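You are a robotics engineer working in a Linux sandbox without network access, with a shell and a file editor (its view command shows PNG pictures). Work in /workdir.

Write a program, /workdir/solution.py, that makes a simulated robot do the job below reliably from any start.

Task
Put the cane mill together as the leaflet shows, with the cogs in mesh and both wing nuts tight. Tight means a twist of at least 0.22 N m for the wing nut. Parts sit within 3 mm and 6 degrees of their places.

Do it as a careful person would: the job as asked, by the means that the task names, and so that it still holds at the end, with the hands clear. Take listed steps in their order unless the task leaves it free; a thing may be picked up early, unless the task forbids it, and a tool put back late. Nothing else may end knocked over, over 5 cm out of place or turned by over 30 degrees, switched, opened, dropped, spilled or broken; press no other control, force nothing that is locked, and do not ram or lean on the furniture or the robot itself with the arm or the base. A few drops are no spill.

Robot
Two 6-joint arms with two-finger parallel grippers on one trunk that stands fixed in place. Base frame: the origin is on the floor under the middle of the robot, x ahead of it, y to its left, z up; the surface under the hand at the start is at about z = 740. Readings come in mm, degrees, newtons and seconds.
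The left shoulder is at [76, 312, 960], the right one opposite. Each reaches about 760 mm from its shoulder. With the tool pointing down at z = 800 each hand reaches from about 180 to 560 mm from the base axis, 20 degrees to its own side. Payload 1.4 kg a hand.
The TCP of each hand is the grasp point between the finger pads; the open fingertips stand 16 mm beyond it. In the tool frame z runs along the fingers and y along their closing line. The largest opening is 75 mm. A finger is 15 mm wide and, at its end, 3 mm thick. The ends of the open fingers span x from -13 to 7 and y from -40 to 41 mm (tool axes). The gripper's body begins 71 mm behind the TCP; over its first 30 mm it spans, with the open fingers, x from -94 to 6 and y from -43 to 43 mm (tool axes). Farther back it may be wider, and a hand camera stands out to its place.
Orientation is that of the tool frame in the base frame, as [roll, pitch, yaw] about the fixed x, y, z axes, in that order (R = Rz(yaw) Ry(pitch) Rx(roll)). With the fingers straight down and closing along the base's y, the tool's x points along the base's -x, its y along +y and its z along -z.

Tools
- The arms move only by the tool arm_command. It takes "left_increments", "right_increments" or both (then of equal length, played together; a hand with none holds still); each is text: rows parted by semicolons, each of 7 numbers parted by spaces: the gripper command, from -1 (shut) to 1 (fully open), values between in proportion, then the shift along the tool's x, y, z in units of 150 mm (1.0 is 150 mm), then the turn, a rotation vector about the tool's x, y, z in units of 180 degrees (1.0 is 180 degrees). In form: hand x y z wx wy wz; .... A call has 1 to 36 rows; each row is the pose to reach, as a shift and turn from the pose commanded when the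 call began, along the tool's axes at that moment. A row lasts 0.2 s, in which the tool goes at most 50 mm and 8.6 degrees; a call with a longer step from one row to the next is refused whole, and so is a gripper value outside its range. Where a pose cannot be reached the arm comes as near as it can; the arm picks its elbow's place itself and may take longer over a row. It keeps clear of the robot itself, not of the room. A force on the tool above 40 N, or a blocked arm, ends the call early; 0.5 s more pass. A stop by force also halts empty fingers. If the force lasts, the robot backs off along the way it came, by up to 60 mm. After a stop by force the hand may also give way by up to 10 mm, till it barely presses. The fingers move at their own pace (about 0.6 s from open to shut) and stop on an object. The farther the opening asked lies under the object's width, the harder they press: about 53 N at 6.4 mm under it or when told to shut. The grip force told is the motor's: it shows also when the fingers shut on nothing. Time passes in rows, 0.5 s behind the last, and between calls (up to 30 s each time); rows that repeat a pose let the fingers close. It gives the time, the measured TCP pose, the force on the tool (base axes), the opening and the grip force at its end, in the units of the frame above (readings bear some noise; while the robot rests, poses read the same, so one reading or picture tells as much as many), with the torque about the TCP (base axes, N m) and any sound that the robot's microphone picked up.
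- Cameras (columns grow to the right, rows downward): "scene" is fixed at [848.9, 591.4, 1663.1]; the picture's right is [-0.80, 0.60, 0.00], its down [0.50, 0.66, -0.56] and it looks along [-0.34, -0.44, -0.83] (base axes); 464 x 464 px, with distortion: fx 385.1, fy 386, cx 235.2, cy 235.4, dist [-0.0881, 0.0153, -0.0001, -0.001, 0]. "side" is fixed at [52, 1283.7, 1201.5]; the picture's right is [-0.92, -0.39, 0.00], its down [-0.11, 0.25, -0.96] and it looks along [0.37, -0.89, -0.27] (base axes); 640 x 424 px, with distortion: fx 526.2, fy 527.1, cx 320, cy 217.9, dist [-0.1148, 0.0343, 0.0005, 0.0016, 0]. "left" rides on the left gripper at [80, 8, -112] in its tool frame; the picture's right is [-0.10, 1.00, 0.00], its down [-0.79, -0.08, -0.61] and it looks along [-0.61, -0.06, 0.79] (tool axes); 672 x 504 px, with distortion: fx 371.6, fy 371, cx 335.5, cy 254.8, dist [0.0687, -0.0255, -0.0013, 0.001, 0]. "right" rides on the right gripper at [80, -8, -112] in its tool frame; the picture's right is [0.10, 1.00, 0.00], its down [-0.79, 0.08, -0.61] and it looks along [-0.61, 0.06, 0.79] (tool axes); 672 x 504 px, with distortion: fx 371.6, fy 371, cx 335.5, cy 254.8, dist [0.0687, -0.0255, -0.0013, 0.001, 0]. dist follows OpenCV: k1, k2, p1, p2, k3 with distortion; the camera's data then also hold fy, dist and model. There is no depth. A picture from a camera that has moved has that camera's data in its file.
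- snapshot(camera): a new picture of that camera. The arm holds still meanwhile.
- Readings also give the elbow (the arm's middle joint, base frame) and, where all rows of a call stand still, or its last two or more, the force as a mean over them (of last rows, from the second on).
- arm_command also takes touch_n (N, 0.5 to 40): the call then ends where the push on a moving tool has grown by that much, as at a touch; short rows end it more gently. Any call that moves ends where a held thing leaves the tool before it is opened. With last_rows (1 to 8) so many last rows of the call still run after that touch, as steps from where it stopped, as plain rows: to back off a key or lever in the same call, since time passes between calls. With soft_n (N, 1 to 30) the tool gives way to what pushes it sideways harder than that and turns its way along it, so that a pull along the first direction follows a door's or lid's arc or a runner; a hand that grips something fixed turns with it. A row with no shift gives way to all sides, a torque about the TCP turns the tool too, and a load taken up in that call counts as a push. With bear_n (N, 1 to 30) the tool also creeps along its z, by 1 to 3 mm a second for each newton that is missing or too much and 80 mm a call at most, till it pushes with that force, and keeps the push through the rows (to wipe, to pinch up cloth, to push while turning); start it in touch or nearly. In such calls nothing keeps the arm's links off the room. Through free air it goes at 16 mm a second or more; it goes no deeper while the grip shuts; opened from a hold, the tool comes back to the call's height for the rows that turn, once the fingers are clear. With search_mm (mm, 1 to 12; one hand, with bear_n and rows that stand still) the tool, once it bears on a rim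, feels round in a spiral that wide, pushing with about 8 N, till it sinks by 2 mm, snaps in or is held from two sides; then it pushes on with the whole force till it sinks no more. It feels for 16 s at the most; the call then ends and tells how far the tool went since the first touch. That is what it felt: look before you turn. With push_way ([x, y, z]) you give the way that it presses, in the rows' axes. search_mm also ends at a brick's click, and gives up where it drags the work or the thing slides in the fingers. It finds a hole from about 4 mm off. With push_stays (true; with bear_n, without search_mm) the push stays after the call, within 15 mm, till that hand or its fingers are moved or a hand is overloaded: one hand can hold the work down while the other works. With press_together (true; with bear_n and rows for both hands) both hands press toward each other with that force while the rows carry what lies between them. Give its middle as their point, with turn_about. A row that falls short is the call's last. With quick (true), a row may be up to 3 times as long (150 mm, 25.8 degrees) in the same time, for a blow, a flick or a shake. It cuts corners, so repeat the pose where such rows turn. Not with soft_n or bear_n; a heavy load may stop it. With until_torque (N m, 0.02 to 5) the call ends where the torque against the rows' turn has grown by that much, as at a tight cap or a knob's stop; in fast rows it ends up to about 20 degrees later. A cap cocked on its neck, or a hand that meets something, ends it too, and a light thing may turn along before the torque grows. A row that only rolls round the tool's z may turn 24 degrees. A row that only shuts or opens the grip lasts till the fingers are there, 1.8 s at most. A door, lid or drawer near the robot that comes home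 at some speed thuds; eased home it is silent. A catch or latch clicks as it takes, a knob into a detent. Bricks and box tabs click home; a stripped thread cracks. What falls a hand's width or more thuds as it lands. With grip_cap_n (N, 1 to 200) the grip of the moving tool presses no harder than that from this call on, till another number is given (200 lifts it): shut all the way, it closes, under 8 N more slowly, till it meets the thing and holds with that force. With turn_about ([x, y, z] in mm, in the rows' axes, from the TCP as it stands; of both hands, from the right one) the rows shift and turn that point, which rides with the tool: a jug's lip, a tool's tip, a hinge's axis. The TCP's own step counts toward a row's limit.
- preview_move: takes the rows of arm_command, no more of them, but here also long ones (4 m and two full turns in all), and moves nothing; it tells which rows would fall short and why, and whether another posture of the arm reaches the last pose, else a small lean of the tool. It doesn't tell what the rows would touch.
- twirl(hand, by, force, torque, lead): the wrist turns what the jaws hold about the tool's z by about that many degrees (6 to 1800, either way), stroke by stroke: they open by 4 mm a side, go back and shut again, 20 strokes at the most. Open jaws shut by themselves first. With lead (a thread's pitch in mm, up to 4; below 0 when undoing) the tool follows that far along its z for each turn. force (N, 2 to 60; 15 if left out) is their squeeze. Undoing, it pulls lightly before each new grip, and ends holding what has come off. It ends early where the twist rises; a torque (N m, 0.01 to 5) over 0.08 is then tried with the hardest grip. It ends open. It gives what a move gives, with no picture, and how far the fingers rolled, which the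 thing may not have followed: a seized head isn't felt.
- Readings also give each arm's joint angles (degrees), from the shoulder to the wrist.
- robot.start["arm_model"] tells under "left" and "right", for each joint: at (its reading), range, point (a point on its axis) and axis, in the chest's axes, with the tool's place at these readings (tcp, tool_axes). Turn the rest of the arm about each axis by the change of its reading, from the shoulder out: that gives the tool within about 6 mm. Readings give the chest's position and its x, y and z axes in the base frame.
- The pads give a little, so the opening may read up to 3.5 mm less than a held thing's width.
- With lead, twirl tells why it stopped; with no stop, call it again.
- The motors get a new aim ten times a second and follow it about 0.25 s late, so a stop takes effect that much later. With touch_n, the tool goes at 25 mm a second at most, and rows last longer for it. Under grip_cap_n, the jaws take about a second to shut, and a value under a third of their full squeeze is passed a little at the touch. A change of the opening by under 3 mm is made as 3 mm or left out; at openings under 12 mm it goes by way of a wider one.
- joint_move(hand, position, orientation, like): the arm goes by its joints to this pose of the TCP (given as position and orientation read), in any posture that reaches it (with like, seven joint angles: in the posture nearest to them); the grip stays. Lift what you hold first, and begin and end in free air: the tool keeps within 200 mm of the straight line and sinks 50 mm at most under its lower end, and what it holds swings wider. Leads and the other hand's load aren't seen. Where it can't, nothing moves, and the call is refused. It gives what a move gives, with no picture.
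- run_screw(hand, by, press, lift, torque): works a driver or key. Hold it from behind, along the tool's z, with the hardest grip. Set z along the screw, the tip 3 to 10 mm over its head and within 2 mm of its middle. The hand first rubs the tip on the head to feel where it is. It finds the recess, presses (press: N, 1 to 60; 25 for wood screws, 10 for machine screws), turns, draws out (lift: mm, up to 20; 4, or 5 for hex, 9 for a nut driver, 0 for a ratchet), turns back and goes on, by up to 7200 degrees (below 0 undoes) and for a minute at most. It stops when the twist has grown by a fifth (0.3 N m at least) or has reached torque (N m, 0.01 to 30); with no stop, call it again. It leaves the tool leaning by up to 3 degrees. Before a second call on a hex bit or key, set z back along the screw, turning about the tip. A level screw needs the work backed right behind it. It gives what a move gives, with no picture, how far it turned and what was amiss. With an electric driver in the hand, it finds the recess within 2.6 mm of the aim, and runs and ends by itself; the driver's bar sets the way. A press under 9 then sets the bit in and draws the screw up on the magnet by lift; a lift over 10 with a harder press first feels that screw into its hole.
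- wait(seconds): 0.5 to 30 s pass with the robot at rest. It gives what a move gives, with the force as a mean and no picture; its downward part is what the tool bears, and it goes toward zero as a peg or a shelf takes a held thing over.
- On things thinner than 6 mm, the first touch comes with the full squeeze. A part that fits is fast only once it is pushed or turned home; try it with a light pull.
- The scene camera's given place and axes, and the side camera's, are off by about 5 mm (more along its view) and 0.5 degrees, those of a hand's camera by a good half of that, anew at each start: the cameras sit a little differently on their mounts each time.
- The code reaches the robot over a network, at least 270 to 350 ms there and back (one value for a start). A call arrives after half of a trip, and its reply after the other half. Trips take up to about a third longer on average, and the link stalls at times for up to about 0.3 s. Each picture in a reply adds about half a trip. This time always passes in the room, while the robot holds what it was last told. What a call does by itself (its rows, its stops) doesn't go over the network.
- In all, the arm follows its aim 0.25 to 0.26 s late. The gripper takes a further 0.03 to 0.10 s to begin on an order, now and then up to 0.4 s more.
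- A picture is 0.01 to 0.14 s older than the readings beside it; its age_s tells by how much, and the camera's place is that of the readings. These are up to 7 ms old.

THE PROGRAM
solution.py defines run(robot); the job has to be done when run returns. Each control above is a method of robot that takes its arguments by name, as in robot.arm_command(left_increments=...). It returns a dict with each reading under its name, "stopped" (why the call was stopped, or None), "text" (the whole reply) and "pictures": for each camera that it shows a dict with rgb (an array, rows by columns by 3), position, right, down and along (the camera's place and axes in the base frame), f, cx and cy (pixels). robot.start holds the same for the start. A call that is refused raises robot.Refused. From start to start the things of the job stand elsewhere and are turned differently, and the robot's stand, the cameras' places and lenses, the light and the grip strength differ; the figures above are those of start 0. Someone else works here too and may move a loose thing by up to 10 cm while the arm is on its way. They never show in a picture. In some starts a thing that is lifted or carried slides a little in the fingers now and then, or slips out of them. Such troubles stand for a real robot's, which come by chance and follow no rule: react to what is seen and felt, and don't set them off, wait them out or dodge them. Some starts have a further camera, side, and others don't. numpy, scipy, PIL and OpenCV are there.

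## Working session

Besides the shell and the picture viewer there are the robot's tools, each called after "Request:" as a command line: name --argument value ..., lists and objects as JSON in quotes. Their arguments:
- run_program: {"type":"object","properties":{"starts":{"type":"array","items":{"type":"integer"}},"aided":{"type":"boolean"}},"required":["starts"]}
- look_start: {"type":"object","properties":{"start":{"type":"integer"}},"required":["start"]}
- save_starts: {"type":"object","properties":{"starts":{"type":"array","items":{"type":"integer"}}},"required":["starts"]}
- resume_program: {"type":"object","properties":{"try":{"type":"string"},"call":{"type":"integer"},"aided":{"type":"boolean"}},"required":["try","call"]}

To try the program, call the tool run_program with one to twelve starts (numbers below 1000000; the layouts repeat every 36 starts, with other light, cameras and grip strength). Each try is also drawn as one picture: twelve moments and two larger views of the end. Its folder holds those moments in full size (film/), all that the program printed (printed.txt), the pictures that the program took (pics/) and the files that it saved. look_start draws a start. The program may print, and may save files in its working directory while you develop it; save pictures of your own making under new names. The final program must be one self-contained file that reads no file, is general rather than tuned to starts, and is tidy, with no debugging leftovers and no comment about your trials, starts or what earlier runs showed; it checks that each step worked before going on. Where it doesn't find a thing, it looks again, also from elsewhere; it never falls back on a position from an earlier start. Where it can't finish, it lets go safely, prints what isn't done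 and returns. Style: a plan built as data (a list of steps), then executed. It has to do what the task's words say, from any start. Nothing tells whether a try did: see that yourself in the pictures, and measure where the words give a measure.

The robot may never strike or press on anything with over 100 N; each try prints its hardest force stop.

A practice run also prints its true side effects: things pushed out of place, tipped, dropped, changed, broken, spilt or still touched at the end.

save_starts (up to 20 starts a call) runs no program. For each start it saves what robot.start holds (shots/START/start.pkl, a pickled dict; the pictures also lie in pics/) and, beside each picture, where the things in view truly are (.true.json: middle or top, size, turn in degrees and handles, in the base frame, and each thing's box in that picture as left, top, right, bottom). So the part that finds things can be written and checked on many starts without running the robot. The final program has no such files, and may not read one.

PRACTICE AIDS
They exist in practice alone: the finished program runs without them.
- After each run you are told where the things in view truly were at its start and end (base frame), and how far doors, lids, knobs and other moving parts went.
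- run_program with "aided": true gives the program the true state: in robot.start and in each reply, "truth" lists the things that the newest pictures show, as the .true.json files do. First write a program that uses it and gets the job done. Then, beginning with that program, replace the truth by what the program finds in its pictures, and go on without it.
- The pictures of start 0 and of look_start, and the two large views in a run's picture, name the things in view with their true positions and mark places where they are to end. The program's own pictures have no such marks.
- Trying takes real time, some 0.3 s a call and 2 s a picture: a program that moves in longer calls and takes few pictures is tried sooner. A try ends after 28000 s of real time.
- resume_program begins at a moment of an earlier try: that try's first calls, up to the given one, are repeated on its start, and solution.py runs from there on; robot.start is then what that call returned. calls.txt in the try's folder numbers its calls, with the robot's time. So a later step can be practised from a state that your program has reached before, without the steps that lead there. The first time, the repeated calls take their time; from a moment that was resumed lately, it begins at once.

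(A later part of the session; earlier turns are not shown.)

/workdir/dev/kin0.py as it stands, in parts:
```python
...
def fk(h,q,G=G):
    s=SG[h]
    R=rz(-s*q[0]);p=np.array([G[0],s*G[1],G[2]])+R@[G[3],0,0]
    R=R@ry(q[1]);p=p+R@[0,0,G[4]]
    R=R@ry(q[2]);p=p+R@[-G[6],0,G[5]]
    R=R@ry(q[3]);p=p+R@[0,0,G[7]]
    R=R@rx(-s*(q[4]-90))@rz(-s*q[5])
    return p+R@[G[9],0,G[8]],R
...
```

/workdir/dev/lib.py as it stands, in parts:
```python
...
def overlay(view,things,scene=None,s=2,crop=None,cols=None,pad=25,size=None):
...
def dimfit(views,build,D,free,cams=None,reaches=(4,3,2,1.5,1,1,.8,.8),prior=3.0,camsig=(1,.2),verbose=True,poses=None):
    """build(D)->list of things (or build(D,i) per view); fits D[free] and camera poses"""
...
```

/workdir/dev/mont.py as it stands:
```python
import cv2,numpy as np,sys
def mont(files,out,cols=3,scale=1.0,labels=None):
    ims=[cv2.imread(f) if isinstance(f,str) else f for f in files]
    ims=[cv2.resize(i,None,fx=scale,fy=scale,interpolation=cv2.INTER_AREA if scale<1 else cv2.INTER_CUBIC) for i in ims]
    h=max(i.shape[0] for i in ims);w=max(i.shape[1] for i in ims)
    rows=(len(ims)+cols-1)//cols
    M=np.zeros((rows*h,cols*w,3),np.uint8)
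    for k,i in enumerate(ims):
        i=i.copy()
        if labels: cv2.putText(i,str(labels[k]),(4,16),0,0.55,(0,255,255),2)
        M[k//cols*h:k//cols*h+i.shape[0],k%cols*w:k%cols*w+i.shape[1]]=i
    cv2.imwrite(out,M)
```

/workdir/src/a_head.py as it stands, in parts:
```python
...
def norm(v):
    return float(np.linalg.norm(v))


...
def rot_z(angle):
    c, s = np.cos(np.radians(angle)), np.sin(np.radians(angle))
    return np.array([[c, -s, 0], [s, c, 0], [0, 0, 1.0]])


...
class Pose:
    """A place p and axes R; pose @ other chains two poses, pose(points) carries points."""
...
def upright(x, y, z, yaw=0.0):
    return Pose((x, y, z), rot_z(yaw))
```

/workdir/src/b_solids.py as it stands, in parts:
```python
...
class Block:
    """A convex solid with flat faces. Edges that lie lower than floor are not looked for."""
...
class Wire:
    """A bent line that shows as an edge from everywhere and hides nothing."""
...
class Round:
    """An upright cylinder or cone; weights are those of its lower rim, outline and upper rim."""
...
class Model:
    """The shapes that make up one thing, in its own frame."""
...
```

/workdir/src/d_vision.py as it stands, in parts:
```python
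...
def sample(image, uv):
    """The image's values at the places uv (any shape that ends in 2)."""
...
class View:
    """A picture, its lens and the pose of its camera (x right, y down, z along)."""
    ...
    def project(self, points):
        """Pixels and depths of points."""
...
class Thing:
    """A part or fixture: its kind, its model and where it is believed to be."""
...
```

View /workdir/dev/m1.png

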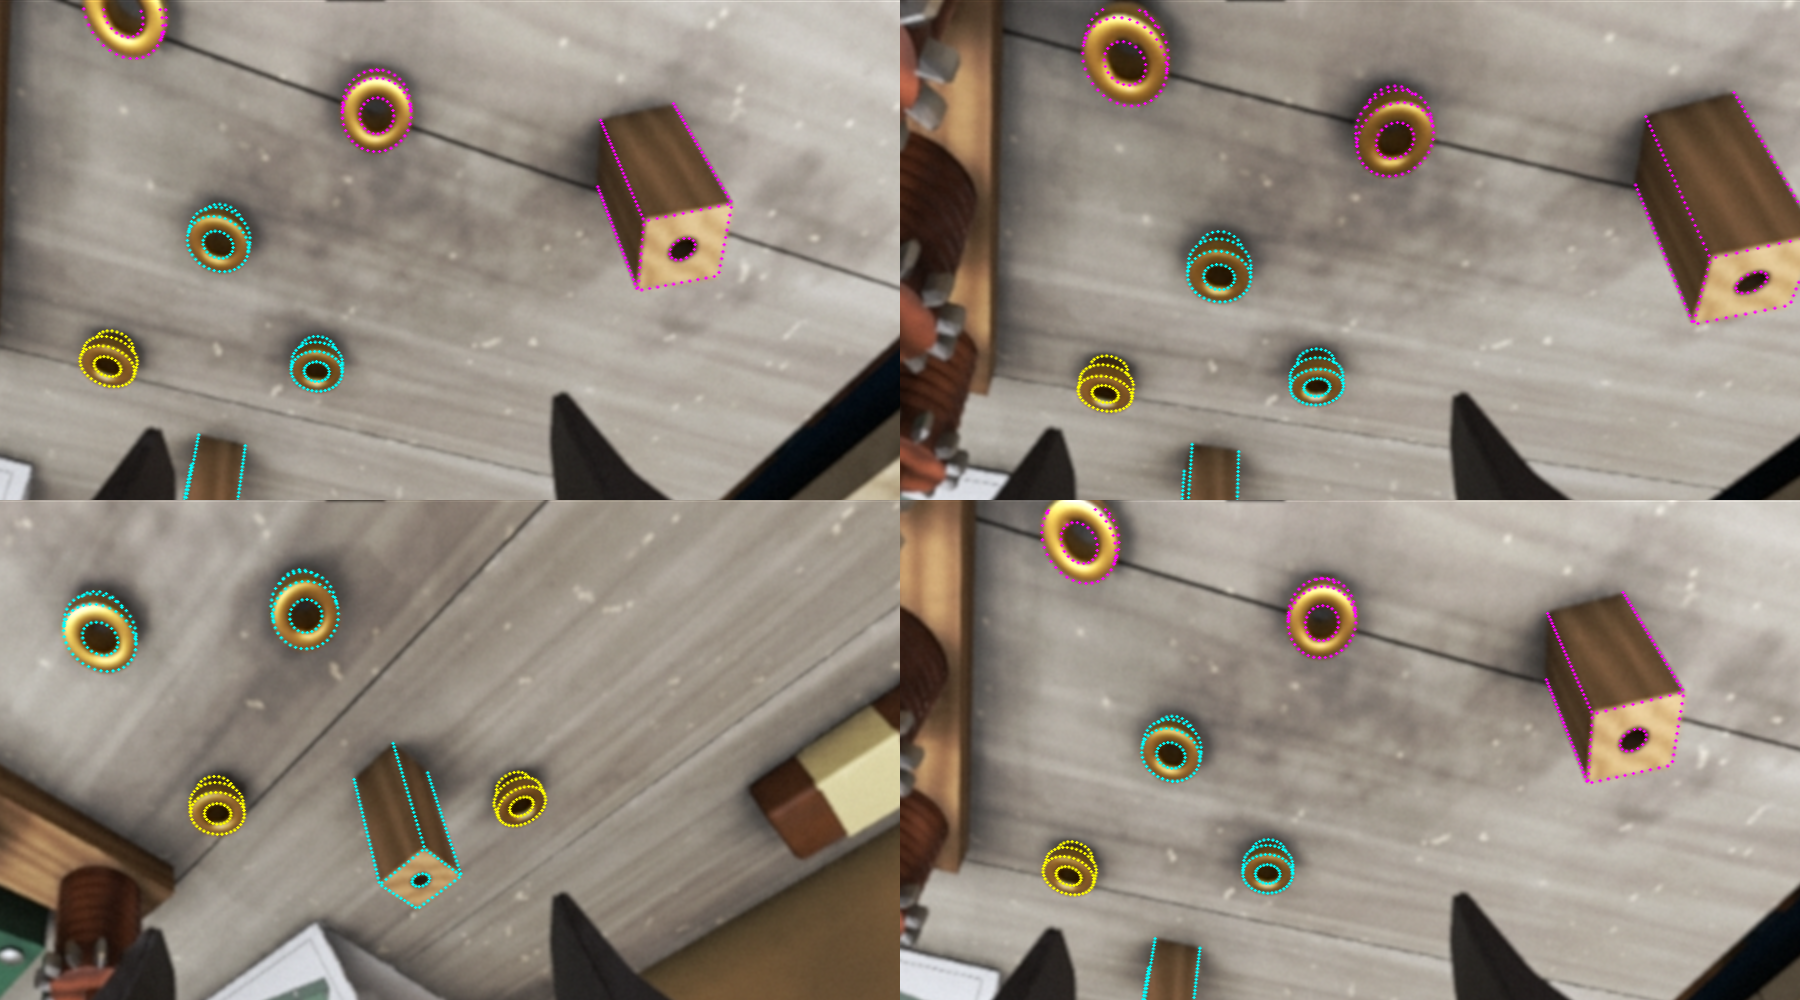

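```bash
cd /workdir/dev; cat > fitparts2.py <<'E'
from lib import *
V=[]
for p,c,r in pickle.load(open('views5t.pkl','rb')):
    v=View(p);v.pose=Pose(c,r);V.append(v)
def teeth(D):
    S=[]
    for k in range(12):
        c=[(r,s*w,z) for r,w in((D['br']-1,D['tw']),(D['tr'],D['tw2'])) for s in(-1,1) for z in(D['t0'],D['t1'])]+[(r,0,z) for r in(D['br']-1,D['tr']) for z in(D['t0']-D['tp'],D['t1']+D['tp'])]
        S.append(Block(np.array(c)@rot_z(30*k).T,weight=0))
        for s in(-1,1):S.append(Wire(np.array([(D['br'],s*D['tw'],D['t1']),(D['tr'],s*D['tw2'],D['t1']),(D['tr'],s*D['tw2'],D['t0'])])@rot_z(30*k).T,weight=.3))
    return S
def roller(D,top): return Model(Round(D['br'],D['b0'],D['b1'],weights=(1,1,1)),Round(D['sr'],D['b1'],top,weights=(0,1,1)),*teeth(D))
D=dict(br=23,b0=22,b1=86,sr=6,tr=28.8,tw=2.8,tw2=1.6,t0=72,t1=81,tp=3,top=114,top2=133,x0=398,y0=244,x1=486,y1=237,x2=574,y2=230,a0=-94,a1=-94,a2=-94,rl=125,rw=30,rh=26,rx=486,ry=237,ra=-4.3)
def build(D):
    a=roller(D,D['top']);b=roller(D,D['top2'])
    return [Thing('r',upright(D[f'x{i}'],D[f'y{i}'],746,D[f'a{i}']),b if i==1 else a) for i in range(3)]+[Thing('rack',upright(D['rx'],D['ry'],740,D['ra']),Model(box((-D['rl'],D['rl']),(-D['rw'],D['rw']),(0,D['rh']),floor=1)))]
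I=(9,10,13,16,21,27,29,34,39,40)
#dimfit([V[i] for i in I],build,D,['br','b0','b1','sr','rl','rw','rh','rx','ry','ra'],reaches=(5,4,3,2,1.5,1))
mont([overlay(V[i],build(D),crop='auto',size=640) for i in (13,16,21,29,39,19)],'m1.png',3)
E
python fitparts2.py
```

```text
(no output)
```

View /workdir/dev/m1.png

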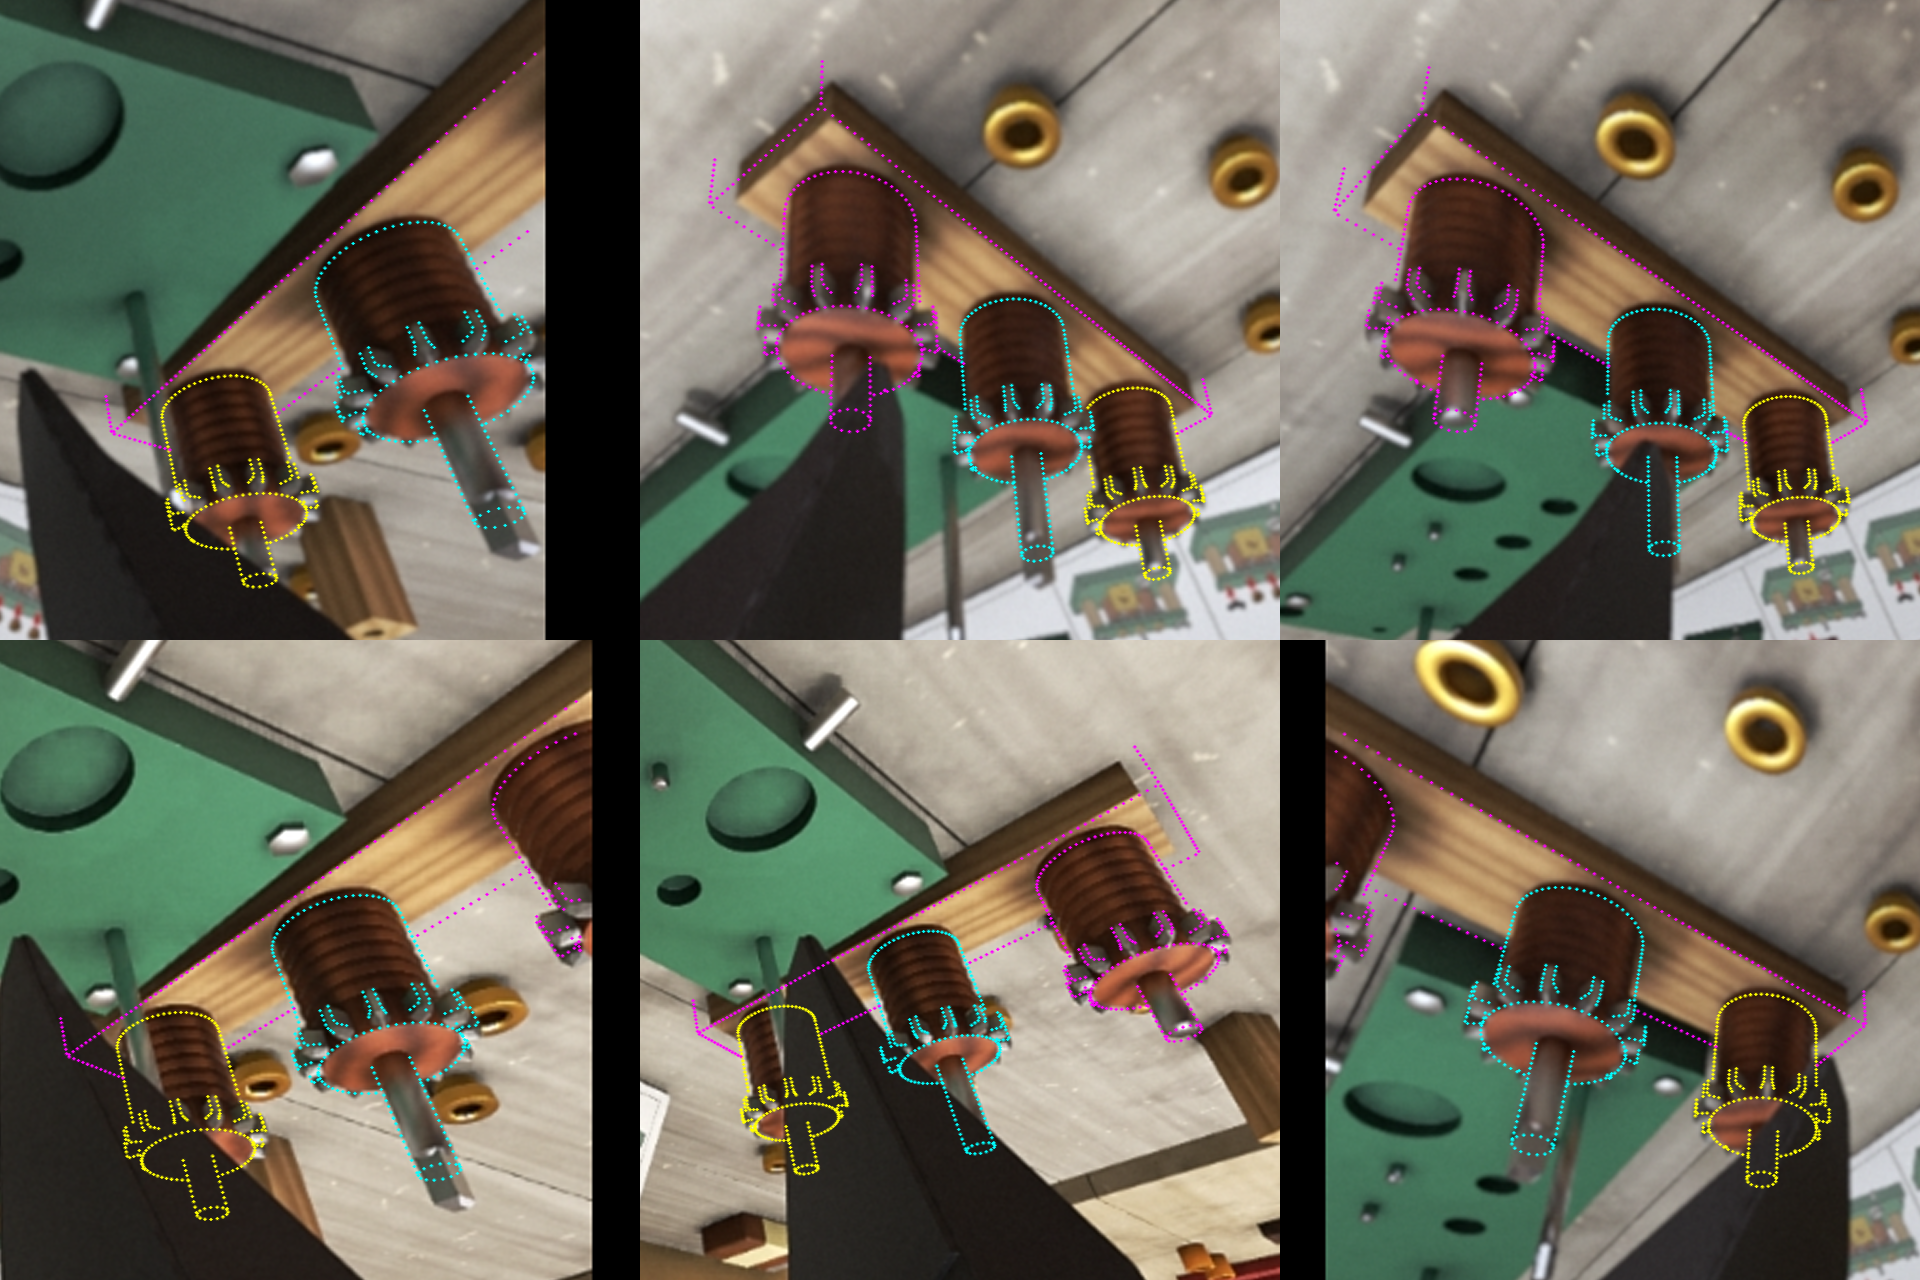

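```bash
cd /workdir/dev; python -c "
from mont import *
mont([f'../shots/{s}/pics/000_scene.png' for s in range(36)],'m1.png',9,0.47,list(range(36)))
mont([f'../shots/{s}/pics/000_{h}.png' for s in range(0,36,2) for h in ('left','right')],'m2.png',6,0.45)"
```

```text
(no output)
```

View /workdir/dev/m1.png

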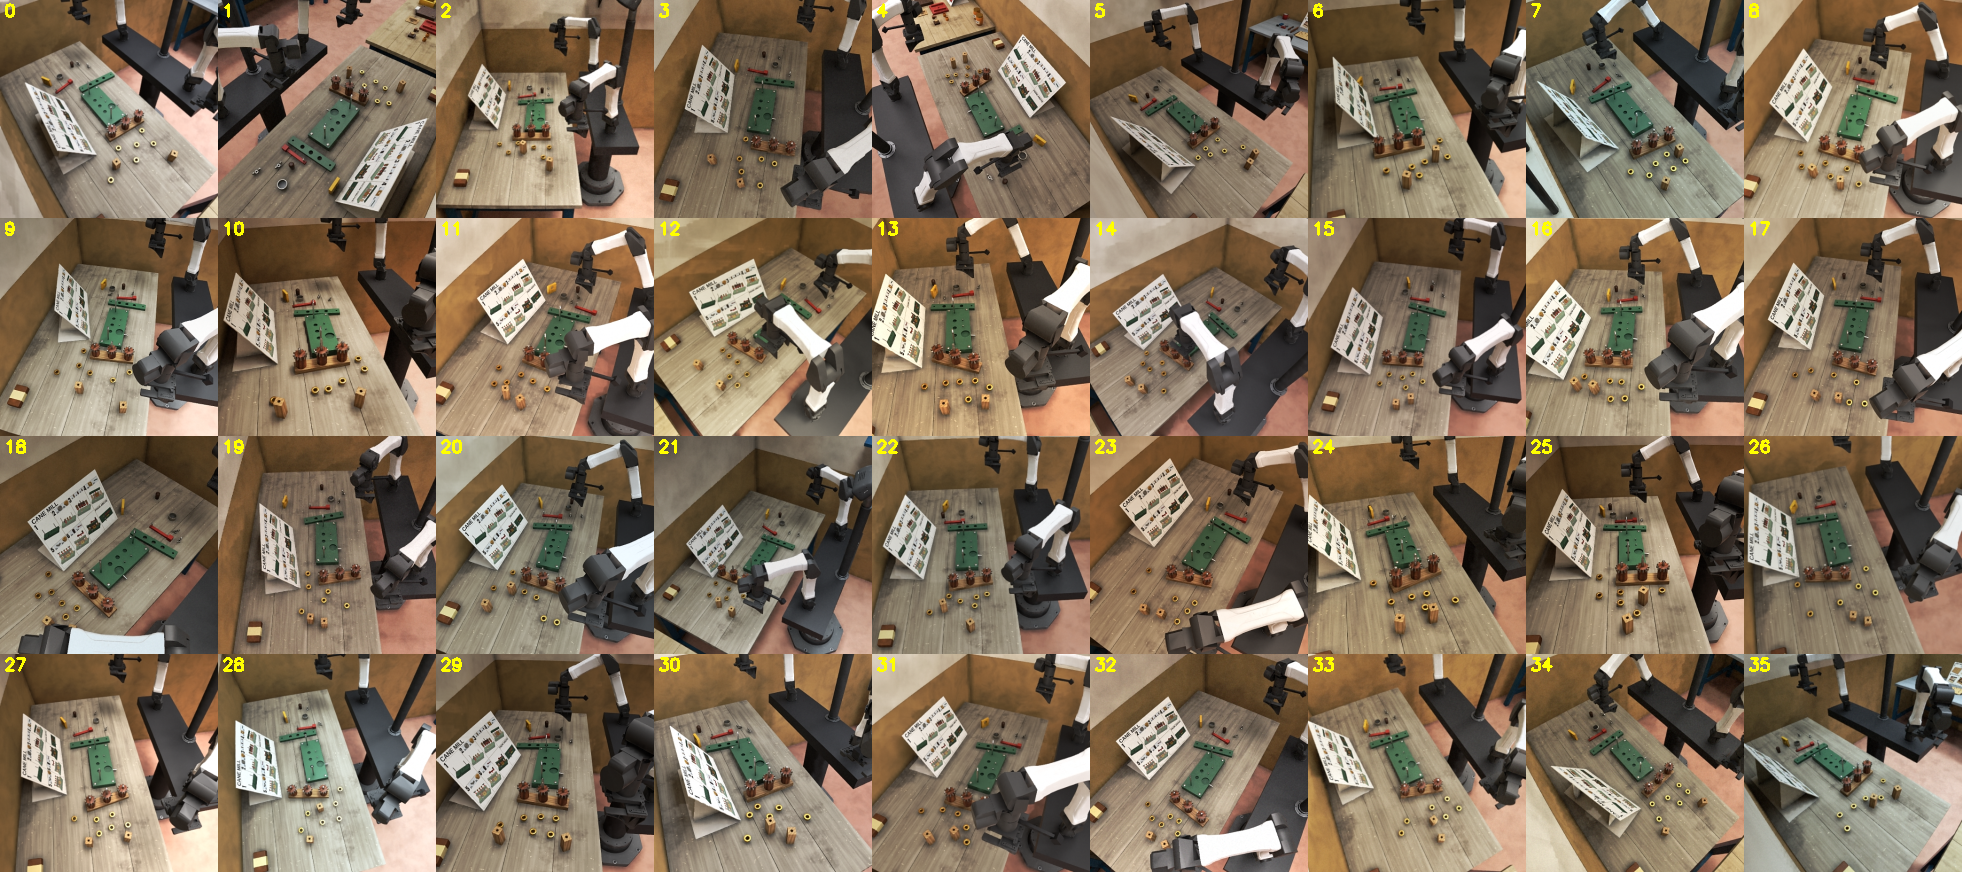

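View /workdir/dev/m2.png

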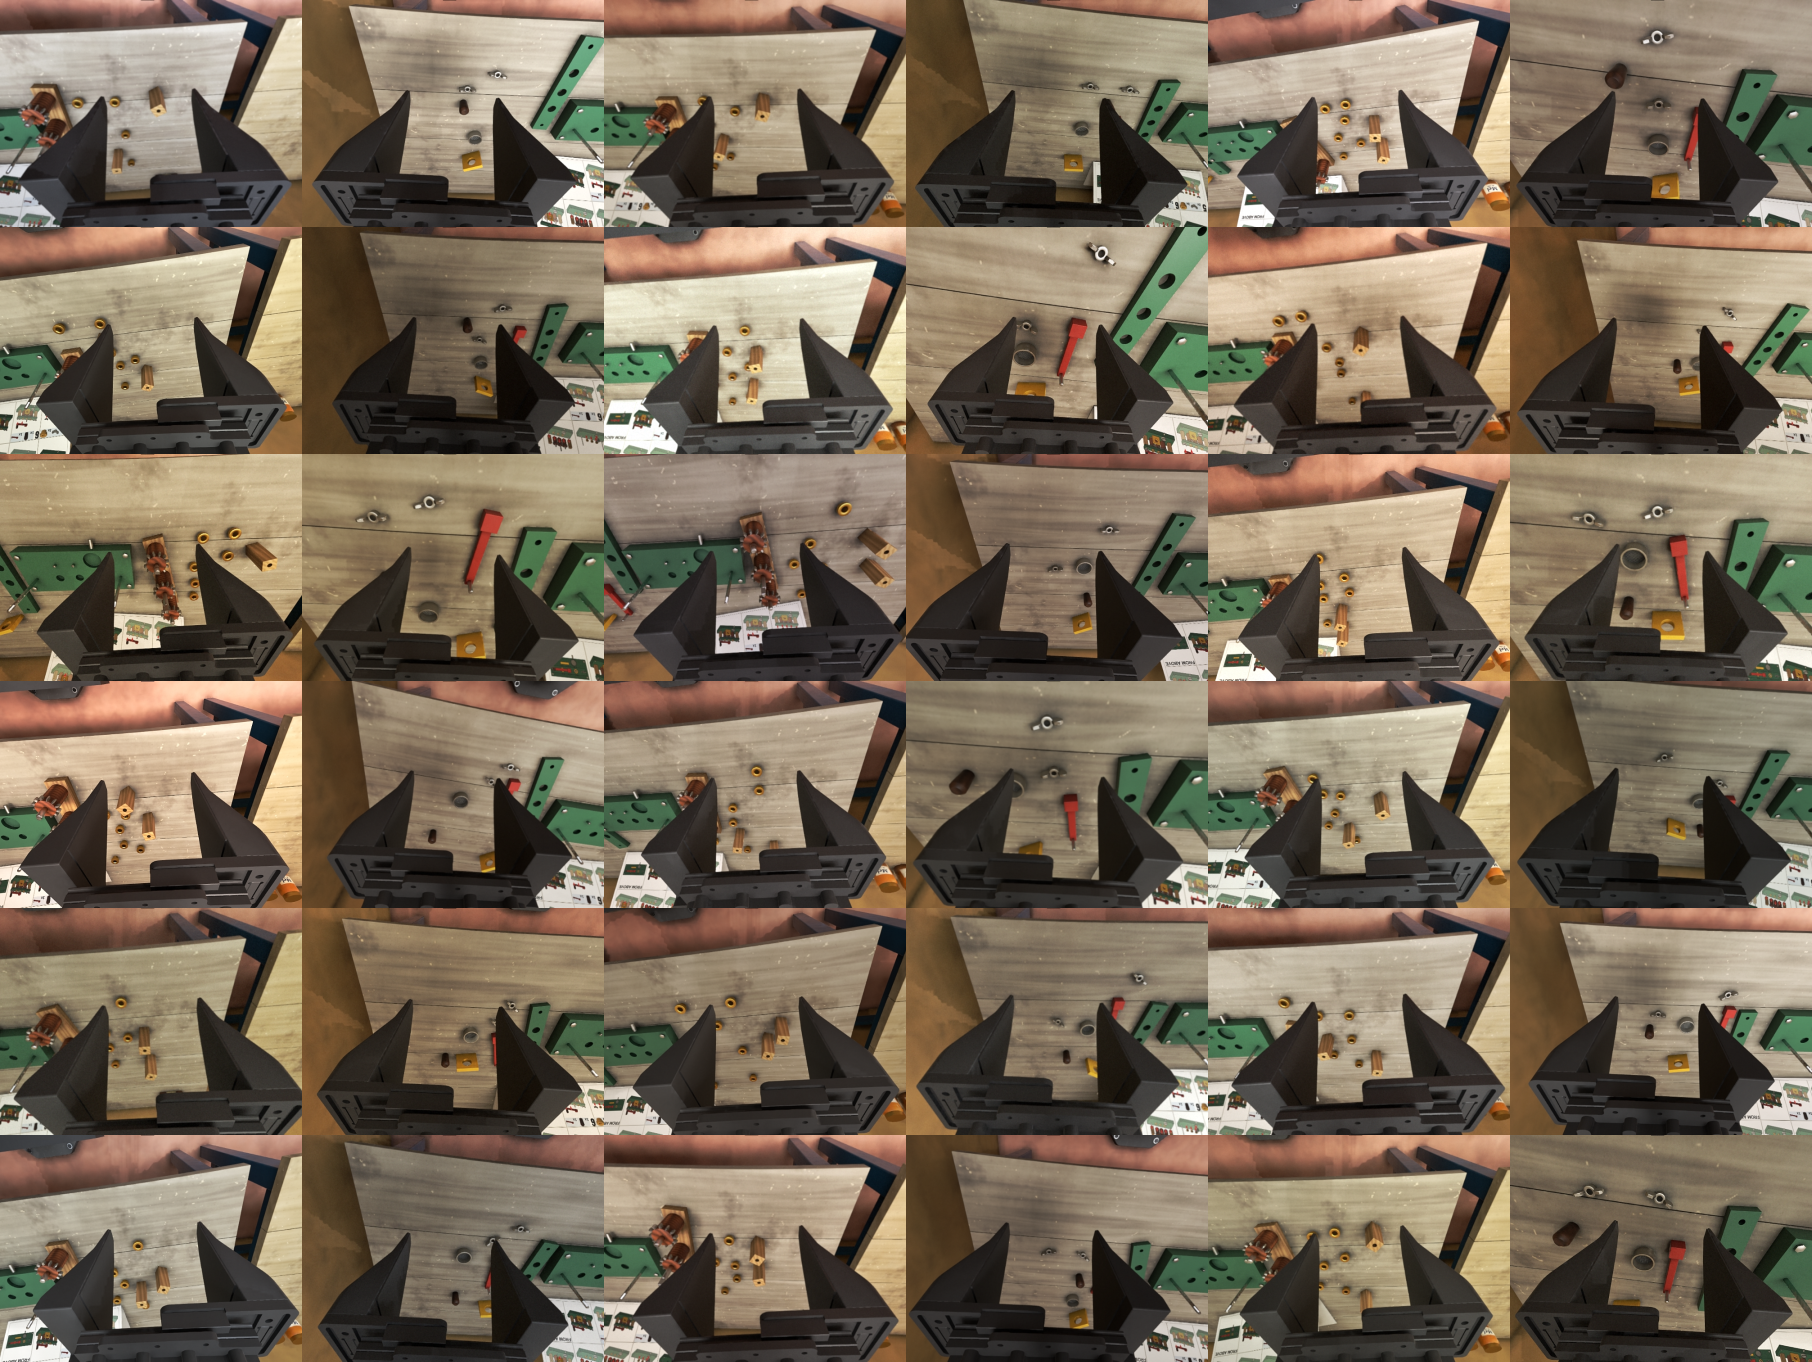

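```bash
cd /workdir/dev; cat > fitparts2.py <<'E'
from lib import *
from fitfinger0 import *
V=[]
for i,(p,c,r) in enumerate(pickle.load(open('views5t.pkl','rb'))):
    v=View(p);v.pose=Pose(c,r);V.append(v);v.screens=[(HAND,mount('left' if i<26 else 'right').inv(),3.5)]
def teeth(D):
    S=[]
    for k in range(12):
        c=[(r,s*w,z) for r,w in((D['br']-1,D['tw']),(D['tr'],D['tw2'])) for s in(-1,1) for z in(D['t0'],D['t1'])]+[(r,0,z) for r in(D['br']-1,D['tr']) for z in(D['t0']-D['tp'],D['t1']+D['tp'])]
        S.append(Block(np.array(c)@rot_z(30*k).T,weight=0))
    return S
def roller(D,top,sq): return Model(Round(D['br'],D['b0'],D['b1'],weights=(1,1,1)),Round(D['sr'],D['b1'],top,weights=(0,1,.5)),*teeth(D),*([box((-D['q'],D['q']),(-D['q'],D['q']),(top,D['qt']),floor=top+1,step=1.5)] if sq else []))
D=dict(br=23,b0=21,b1=86,sr=6,tr=28.8,tw=2.8,tw2=1.6,t0=72,t1=81,tp=3,top=113,top2=129,q=4.3,qt=146,x0=398,y0=244,x1=486,y1=237,x2=574,y2=230,a0=-94.4,a1=-94.4,a2=-94.4,rl=117,rw=24,rh=20,rx=486,ry=237,ra=-4.4)
def build(D):
    a=roller(D,D['top'],0);b=roller(D,D['top2'],1)
    return [Thing('r',upright(D[f'x{i}'],D[f'y{i}'],746,D[f'a{i}']),b if i==1 else a) for i in range(3)]+[Thing('rack',upright(D['rx'],D['ry'],740,D['ra']),Model(box((-D['rl'],D['rl']),(-D['rw'],D['rw']),(0,D['rh']),floor=1)))]
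I=(13,16,21,29,39,19,34)
dimfit([V[i] for i in I],build,D,['br','b0','b1','sr','rl','rw','rh','rx','ry','ra','top','top2','q','qt'],reaches=(3,2,1.5,1,1),cams=True,camsig=(.4,.1))
mont([overlay(V[i],build(D),crop='auto',size=800) for i in (13,29)],'m1.png',3)
E
cat > fitfinger0.py <<'E'
from lib import *
def mount(h):
    s=1 if h=='left' else -1
    R=np.array([[-0.0973*s,-0.7869,-0.6094],[0.9953,-0.077*s,-0.0596*s],[0,-0.6123,0.7906]]);u,_,v=np.linalg.svd(R)
    return Pose((80,8*s,-111.2),u@v)
SEC=[(15.5,-6,6,2.5),(6.7,-13,6.6,4.1),(-11.5,-29,6.7,7.4),(-31,-46,7,15),(-52,-78,7,24),(-71,-94,7,24)]
def hand(w):
    S=[]
    for s in(-1,1):
        for a in (SEC[:3],SEC[2:]):
            S.append(Block([(x,s*(w/2+y),z) for z,x0,x1,t in a for x in(x0,x1) for y in(0,t)],weight=0))
    return Model(*S,box((-94,7),(-43,43),(-101,-71),weight=0))
HAND=hand(75)
E
time python fitparts2.py
cat > fitparts3.py <<'E'
from lib import *
from fitfinger0 import *
V=[]
for i,(p,c,r) in enumerate(pickle.load(open('views5t.pkl','rb'))):
    v=View(p);v.pose=Pose(c,r);V.append(v);v.screens=[(HAND,mount('left' if i<26 else 'right').inv(),3.5)]
D=dict(bl=130,bw=22,bh=18,bhr=10.3,brr=4.6,gl=33,gw=7,gh=62,sr=22,sh=24,si=19.5,hr=13,hh=46,hr2=10,hz=38,c=13,ch=20,aw=8,a0=6,a1=17,al=128,px=120,pr=3,pt=43,
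 x0=410,y0=-150,w0=-3,x1=688,y1=-344,w1=-65,x2=591,y2=-345,w2=0,x3=611-57.5*.978,y3=-252-57.5*.208,w3=12,x4=464,y4=-395,w4=0)
def build(D):
    M=[Model(box((-D['bl'],D['bl']),(-D['bw'],D['bw']),(0,D['bh']),floor=1,step=5),*[Rim(D['bhr'],D['bh'],(x*52,0)) for x in (-1,0,1)],*[Rim(D['brr'],D['bh'],(x*112,0)) for x in (-1,1)]),
    Model(box((-D['gl'],D['gl']),(-D['gw'],D['gw']),(0,D['gh']),floor=1)),
    Model(Round(D['sr'],0,D['sh'],weights=(.3,1,1)),Rim(D['si'],D['sh'])),
    Model(box((-D['c'],D['c']),(-D['c'],D['c']),(0,D['ch']),floor=1),box((D['c'],D['al']),(-D['aw'],D['aw']),(D['a0'],D['a1'])),Round(D['pr'],D['a1'],D['pt'],(D['px'],0))),
    Model(Round(D['hr'],0,D['hz'],weights=(.5,1,0)),Round(D['hr'],D['hz'],D['hh'],top_radius=D['hr2']))]
    return [Thing('r',upright(D[f'x{i}'],D[f'y{i}'],740,D[f'w{i}']),m) for i,m in enumerate(M)]
I=(42,43,44,45,46,48,49,50,51,1,3,11)
U=[V[i] for i in I]
dimfit(U,build,D,[k for k in D if k[0] in 'xyw'],reaches=(5,3,2),verbose=False)
dimfit(U,build,D,list(D),reaches=(3,2,1.5,1,1,1),cams=True,camsig=(.4,.1))
T=build(D)
mont([overlay(V[i],[T[k]],T,crop='auto',size=400,pad=10) for i,k in ((49,3),(45,3),(3,3),(42,3),(49,1),(49,2),(45,2),(51,4),(48,4),(42,0),(46,0),(1,0))],'m2.png',4)
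E
time python fitparts3.py
```

```text
med|res| 0.155 br=21.62(0.02) b0=15.01(0.27) b1=84.58(0.24) sr=5.81(0.03) rl=118.08(0.08) rw=26.21(0.04) rh=20.45(0.28) rx=485.80(0.08) ry=237.08(0.05) ra=-4.51(0.04) top=111.31(0.31) top2=128.57(0.37) q=4.16(0.03) qt=144.28(0.25)
med|res| 0.164 bl=129.90(0.08) bw=21.88(0.03) bh=16.29(0.14) bhr=10.40(0.02) brr=4.30(0.06) gl=32.66(0.05) gw=6.86(0.04) gh=60.37(0.16) sr=21.84(0.04) sh=22.31(0.13) si=19.04(0.03) hr=12.40(0.06) hh=42.71(0.24) hr2=9.07(0.14) hz=38.11(0.42) c=12.76(0.03) ch=21.10(0.15) aw=7.62(0.03) a0=9.03(0.34) a1=10.57(0.15) al=127.58(0.23) px=118.02(0.15) pr=3.90(0.04) pt=41.34(0.30) x0=410.27(0.18) y0=-148.90(0.18) w0=-3.23(0.04) x1=688.14(0.30) y1=-343.39(0.23) w1=-64.30(0.11) x2=591.01(0.24) y2=-343.85(0.20) w2=-0.01(3.00) x3=554.77(0.21) y3=-262.33(0.19) w3=11.58(0.04) x4=465.24(0.22) y4=-394.64(0.22) w4=0.00(3.00)
real	0m2.291s
user	0m2.022s
sys	0m0.204s

real	0m4.155s
user	0m3.974s
sys	0m0.176s
```

View /workdir/dev/m1.png

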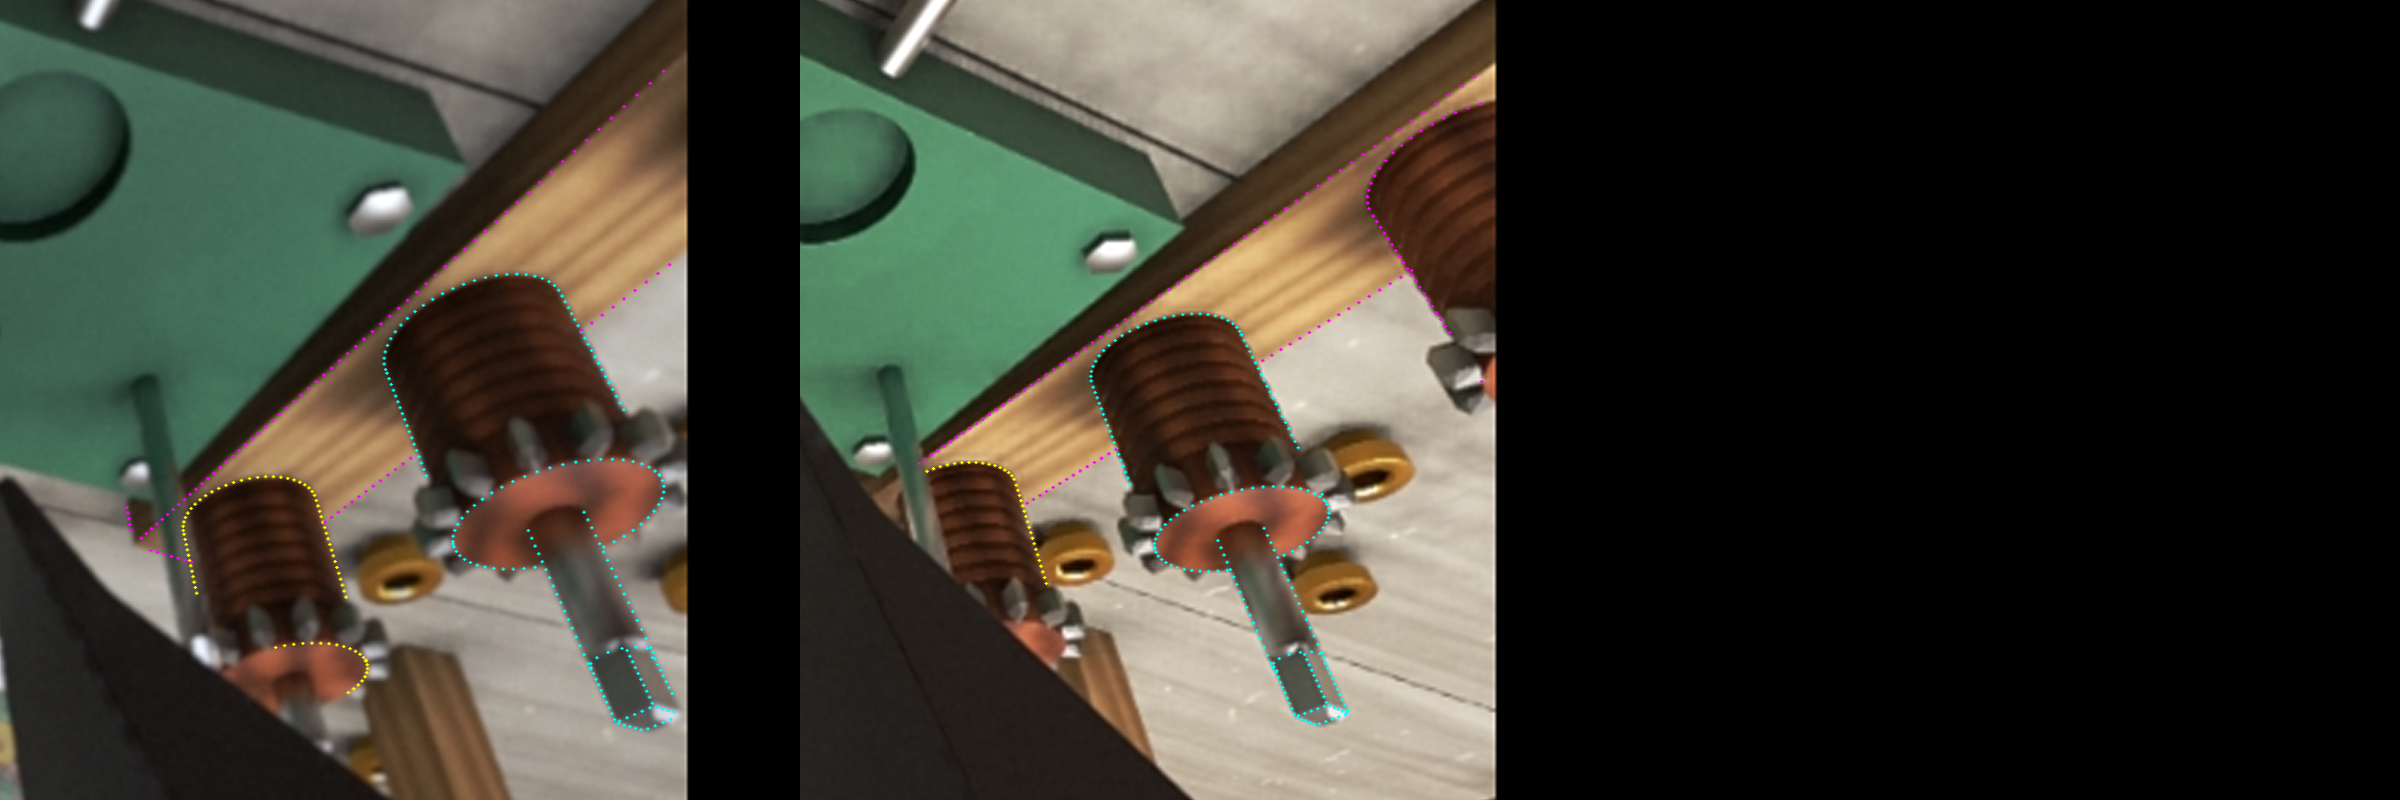

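View /workdir/dev/m2.png

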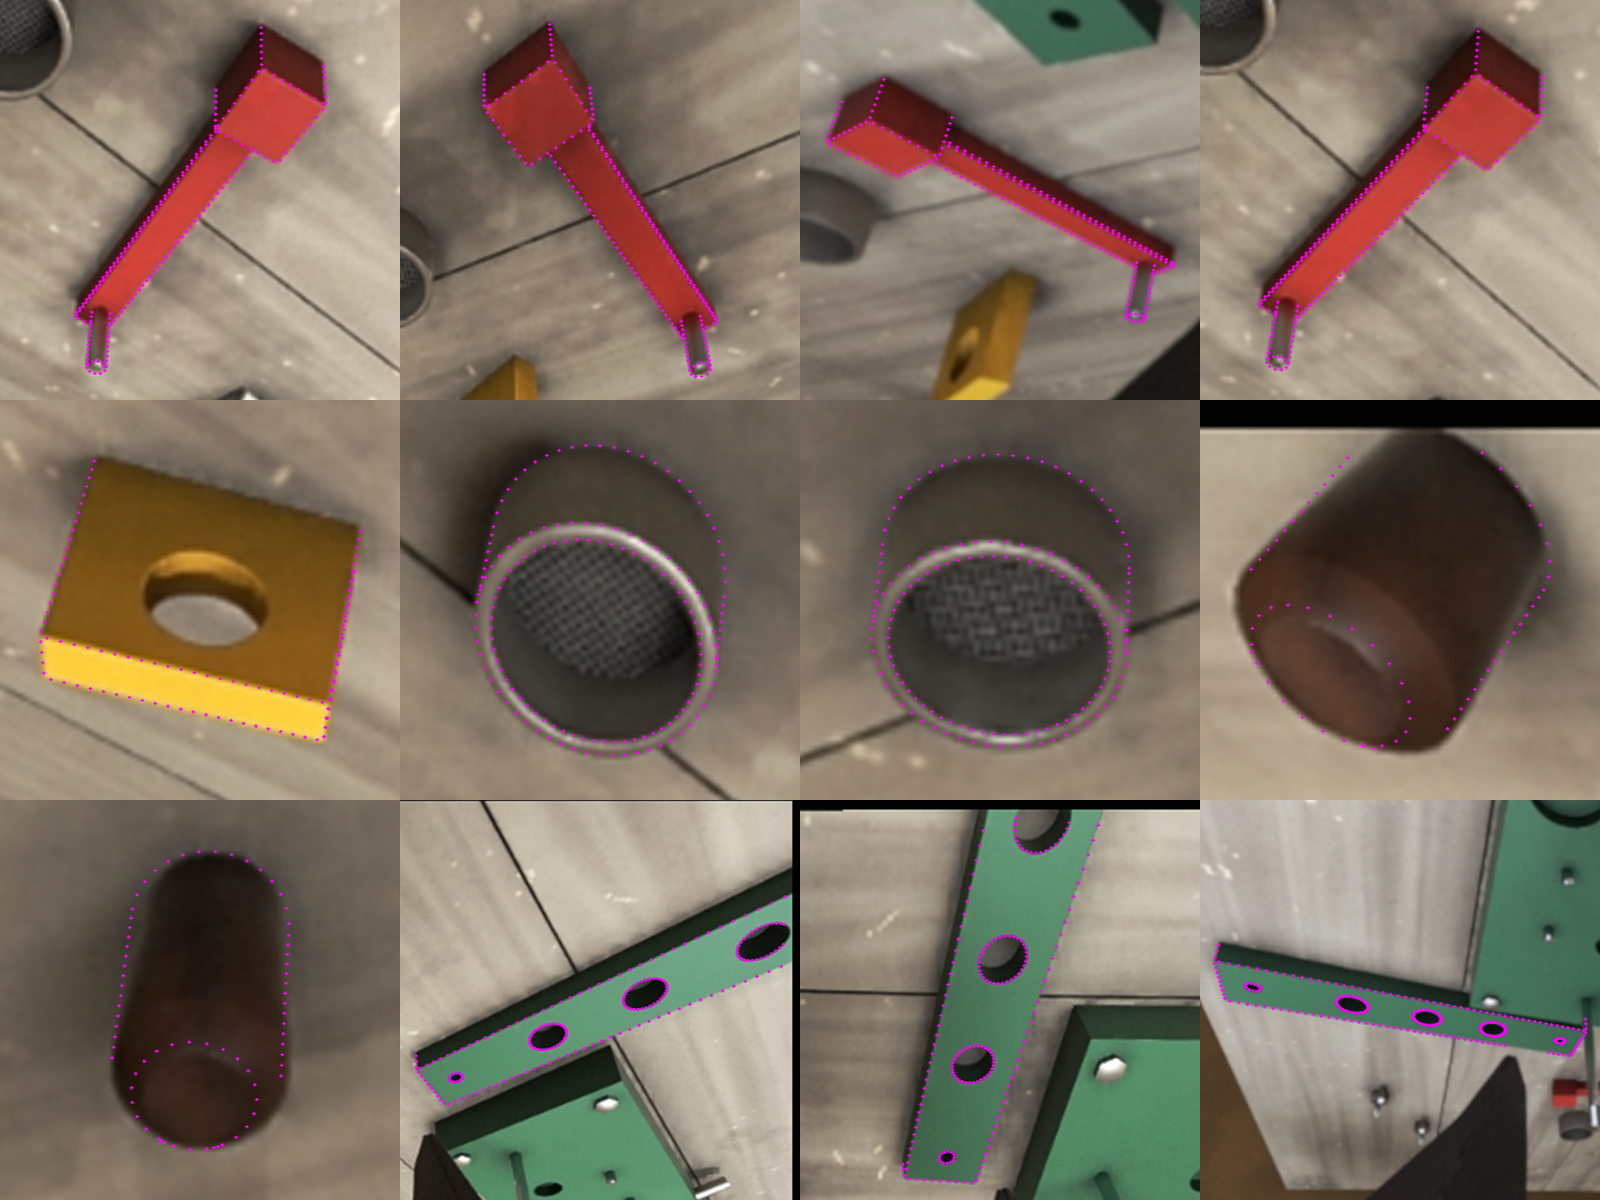

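```bash
cd /workdir/dev; cat > t2.py <<'E'
from lib import *
import kin0
out=[]
for s in range(36):
    d=pickle.load(open(f'../shots/{s}/start.pkl','rb'))
    e=[]
    for h in('left','right'):
        p,R=kin0.fk(h,np.delete(d[h+'_joint angles'],2));e.append(norm(p-d[h+'_position']))
    xs=np.arange(250,850,2.);ys=np.arange(-350,350,2.);X,Y=np.meshgrid(xs,ys,indexing='ij');P=np.stack([X,Y,0*X+774],-1)
    v=View(d['pictures']['scene']);c=sample(v.tone,v.project(P)[0])+4
    g=np.log(c[...,1]/c[...,0]);g=np.clip((g-np.median(g)-.2)/.1,0,1).astype(np.float32)
    best=(-1e9,)
    for a in range(-40,41):
        u=np.stack(np.meshgrid(np.arange(-90,91)*2.,np.arange(-90,91)*2.,indexing='ij'),-1)@rot_z(a-90)[:2,:2]
        ins=(abs(u[...,0])<145)&(u[...,1]>-82)&(u[...,1]<46);o=(abs(u[...,0])<160)&(u[...,1]>-97)&(u[...,1]<61)
        r=cv2.filter2D(g,-1,(ins*1.5-o*.5).astype(np.float32)/ins.sum(),borderType=cv2.BORDER_CONSTANT);k=np.unravel_index(r.argmax(),r.shape)
        if r[k]>best[0]:best=(r[k],xs[k[0]],ys[k[1]],a-90)
    print(s,d['chest position'],np.round(e,1),np.round(best,2));out.append(best[1:])
pickle.dump(out,open('beds0.pkl','wb'))
E
python t2.py
```

```text
0 [0.1, 0.0, 960.1] [0.2 0.4] [  0.91 524.    50.   -89.  ]
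1 [0.0, -0.0, 960.0] [0.3 0.3] [  0.92 524.    34.   -89.  ]
2 [0.0, -0.1, 960.0] [0.3 0.2] [  0.88 526.   -34.   -90.  ]
3 [0.0, -0.0, 959.8] [0.3 0.3] [  0.95 524.    46.   -90.  ]
4 [0.1, -0.1, 960.1] [0.1 0.5] [  0.95 500.    32.   -90.  ]
5 [0.1, -0.1, 960.0] [0.4 0.5] [  0.9 530.   40.  -91. ]
6 [-0.2, 0.1, 959.9] [0.3 0.2] [  0.88 522.   -32.   -90.  ]
7 [0.1, 0.0, 960.1] [0.4 0.3] [  0.92 532.    66.   -91.  ]
8 [-0.1, 0.2, 959.9] [0.4 0.2] [  0.93 522.    40.   -91.  ]
9 [-0.0, 0.1, 960.1] [0.3 0.3] [  0.93 518.    40.   -90.  ]
10 [-0.1, 0.1, 960.0] [0.3 0.4] [  0.89 526.    -2.   -90.  ]
11 [0.0, -0.0, 960.0] [0.3 0.5] [  0.87 516.   -32.   -90.  ]
12 [0.1, -0.0, 960.0] [0.2 0.5] [   0.18  478.   -108.    -50.  ]
13 [0.1, 0.1, 960.1] [0.3 0.3] [  0.91 506.    -4.   -91.  ]
14 [-0.2, 0.1, 960.0] [0.3 0.5] [   0.37  462.   -140.   -130.  ]
15 [0.1, 0.1, 960.2] [0.2 0.2] [  0.94 526.    40.   -91.  ]
16 [-0.0, 0.3, 960.3] [0.3 0.2] [  0.9 528.   28.  -90. ]
17 [-0.0, 0.1, 960.1] [0.6 0.5] [  0.94 530.    48.   -89.  ]
18 [-0.0, -0.1, 960.1] [0.5 0.3] [  0.93 528.    36.   -89.  ]
19 [-0.0, 0.0, 960.0] [0.2 0.2] [  0.94 516.    52.   -90.  ]
20 [-0.0, 0.1, 960.0] [0.2 0.3] [  0.93 518.    54.   -90.  ]
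21 [-0.1, -0.0, 959.9] [0.3 0.4] [  0.87 516.     8.   -91.  ]
22 [0.2, 0.0, 959.9] [0.3 0.1] [  0.92 526.    70.   -90.  ]
23 [-0.0, 0.0, 959.8] [0.4 0.5] [  0.93 530.    48.   -91.  ]
24 [0.1, 0.0, 959.9] [0.5 0.2] [  0.88 522.   -18.   -89.  ]
25 [0.2, 0.1, 959.9] [0.2 0.1] [  0.88 512.   -12.   -91.  ]
26 [-0.0, -0.1, 960.0] [0.2 0.3] [  0.93 528.    52.   -90.  ]
27 [0.0, -0.0, 960.0] [0.2 0.3] [  0.94 520.    60.   -90.  ]
28 [-0.0, 0.0, 960.1] [0.2 0.4] [  0.95 520.    42.   -91.  ]
29 [-0.1, -0.1, 960.0] [0.1 0.3] [  0.9 524.   -6.  -89. ]
30 [0.1, -0.0, 959.8] [0.3 0.3] [  0.91 534.     4.   -91.  ]
31 [-0.1, 0.1, 959.8] [0.3 0.4] [  0.93 514.    60.   -90.  ]
32 [-0.1, -0.0, 960.2] [0.3 0.4] [  0.95 508.    52.   -89.  ]
33 [-0.1, -0.0, 960.0] [0.2 0.2] [  0.93 516.    46.   -90.  ]
34 [-0.1, -0.1, 960.1] [0.3 0.3] [  0.93 520.    42.   -91.  ]
35 [0.0, 0.2, 960.0] [0.3 0.4] [  0.9 536.   38.  -91. ]
```

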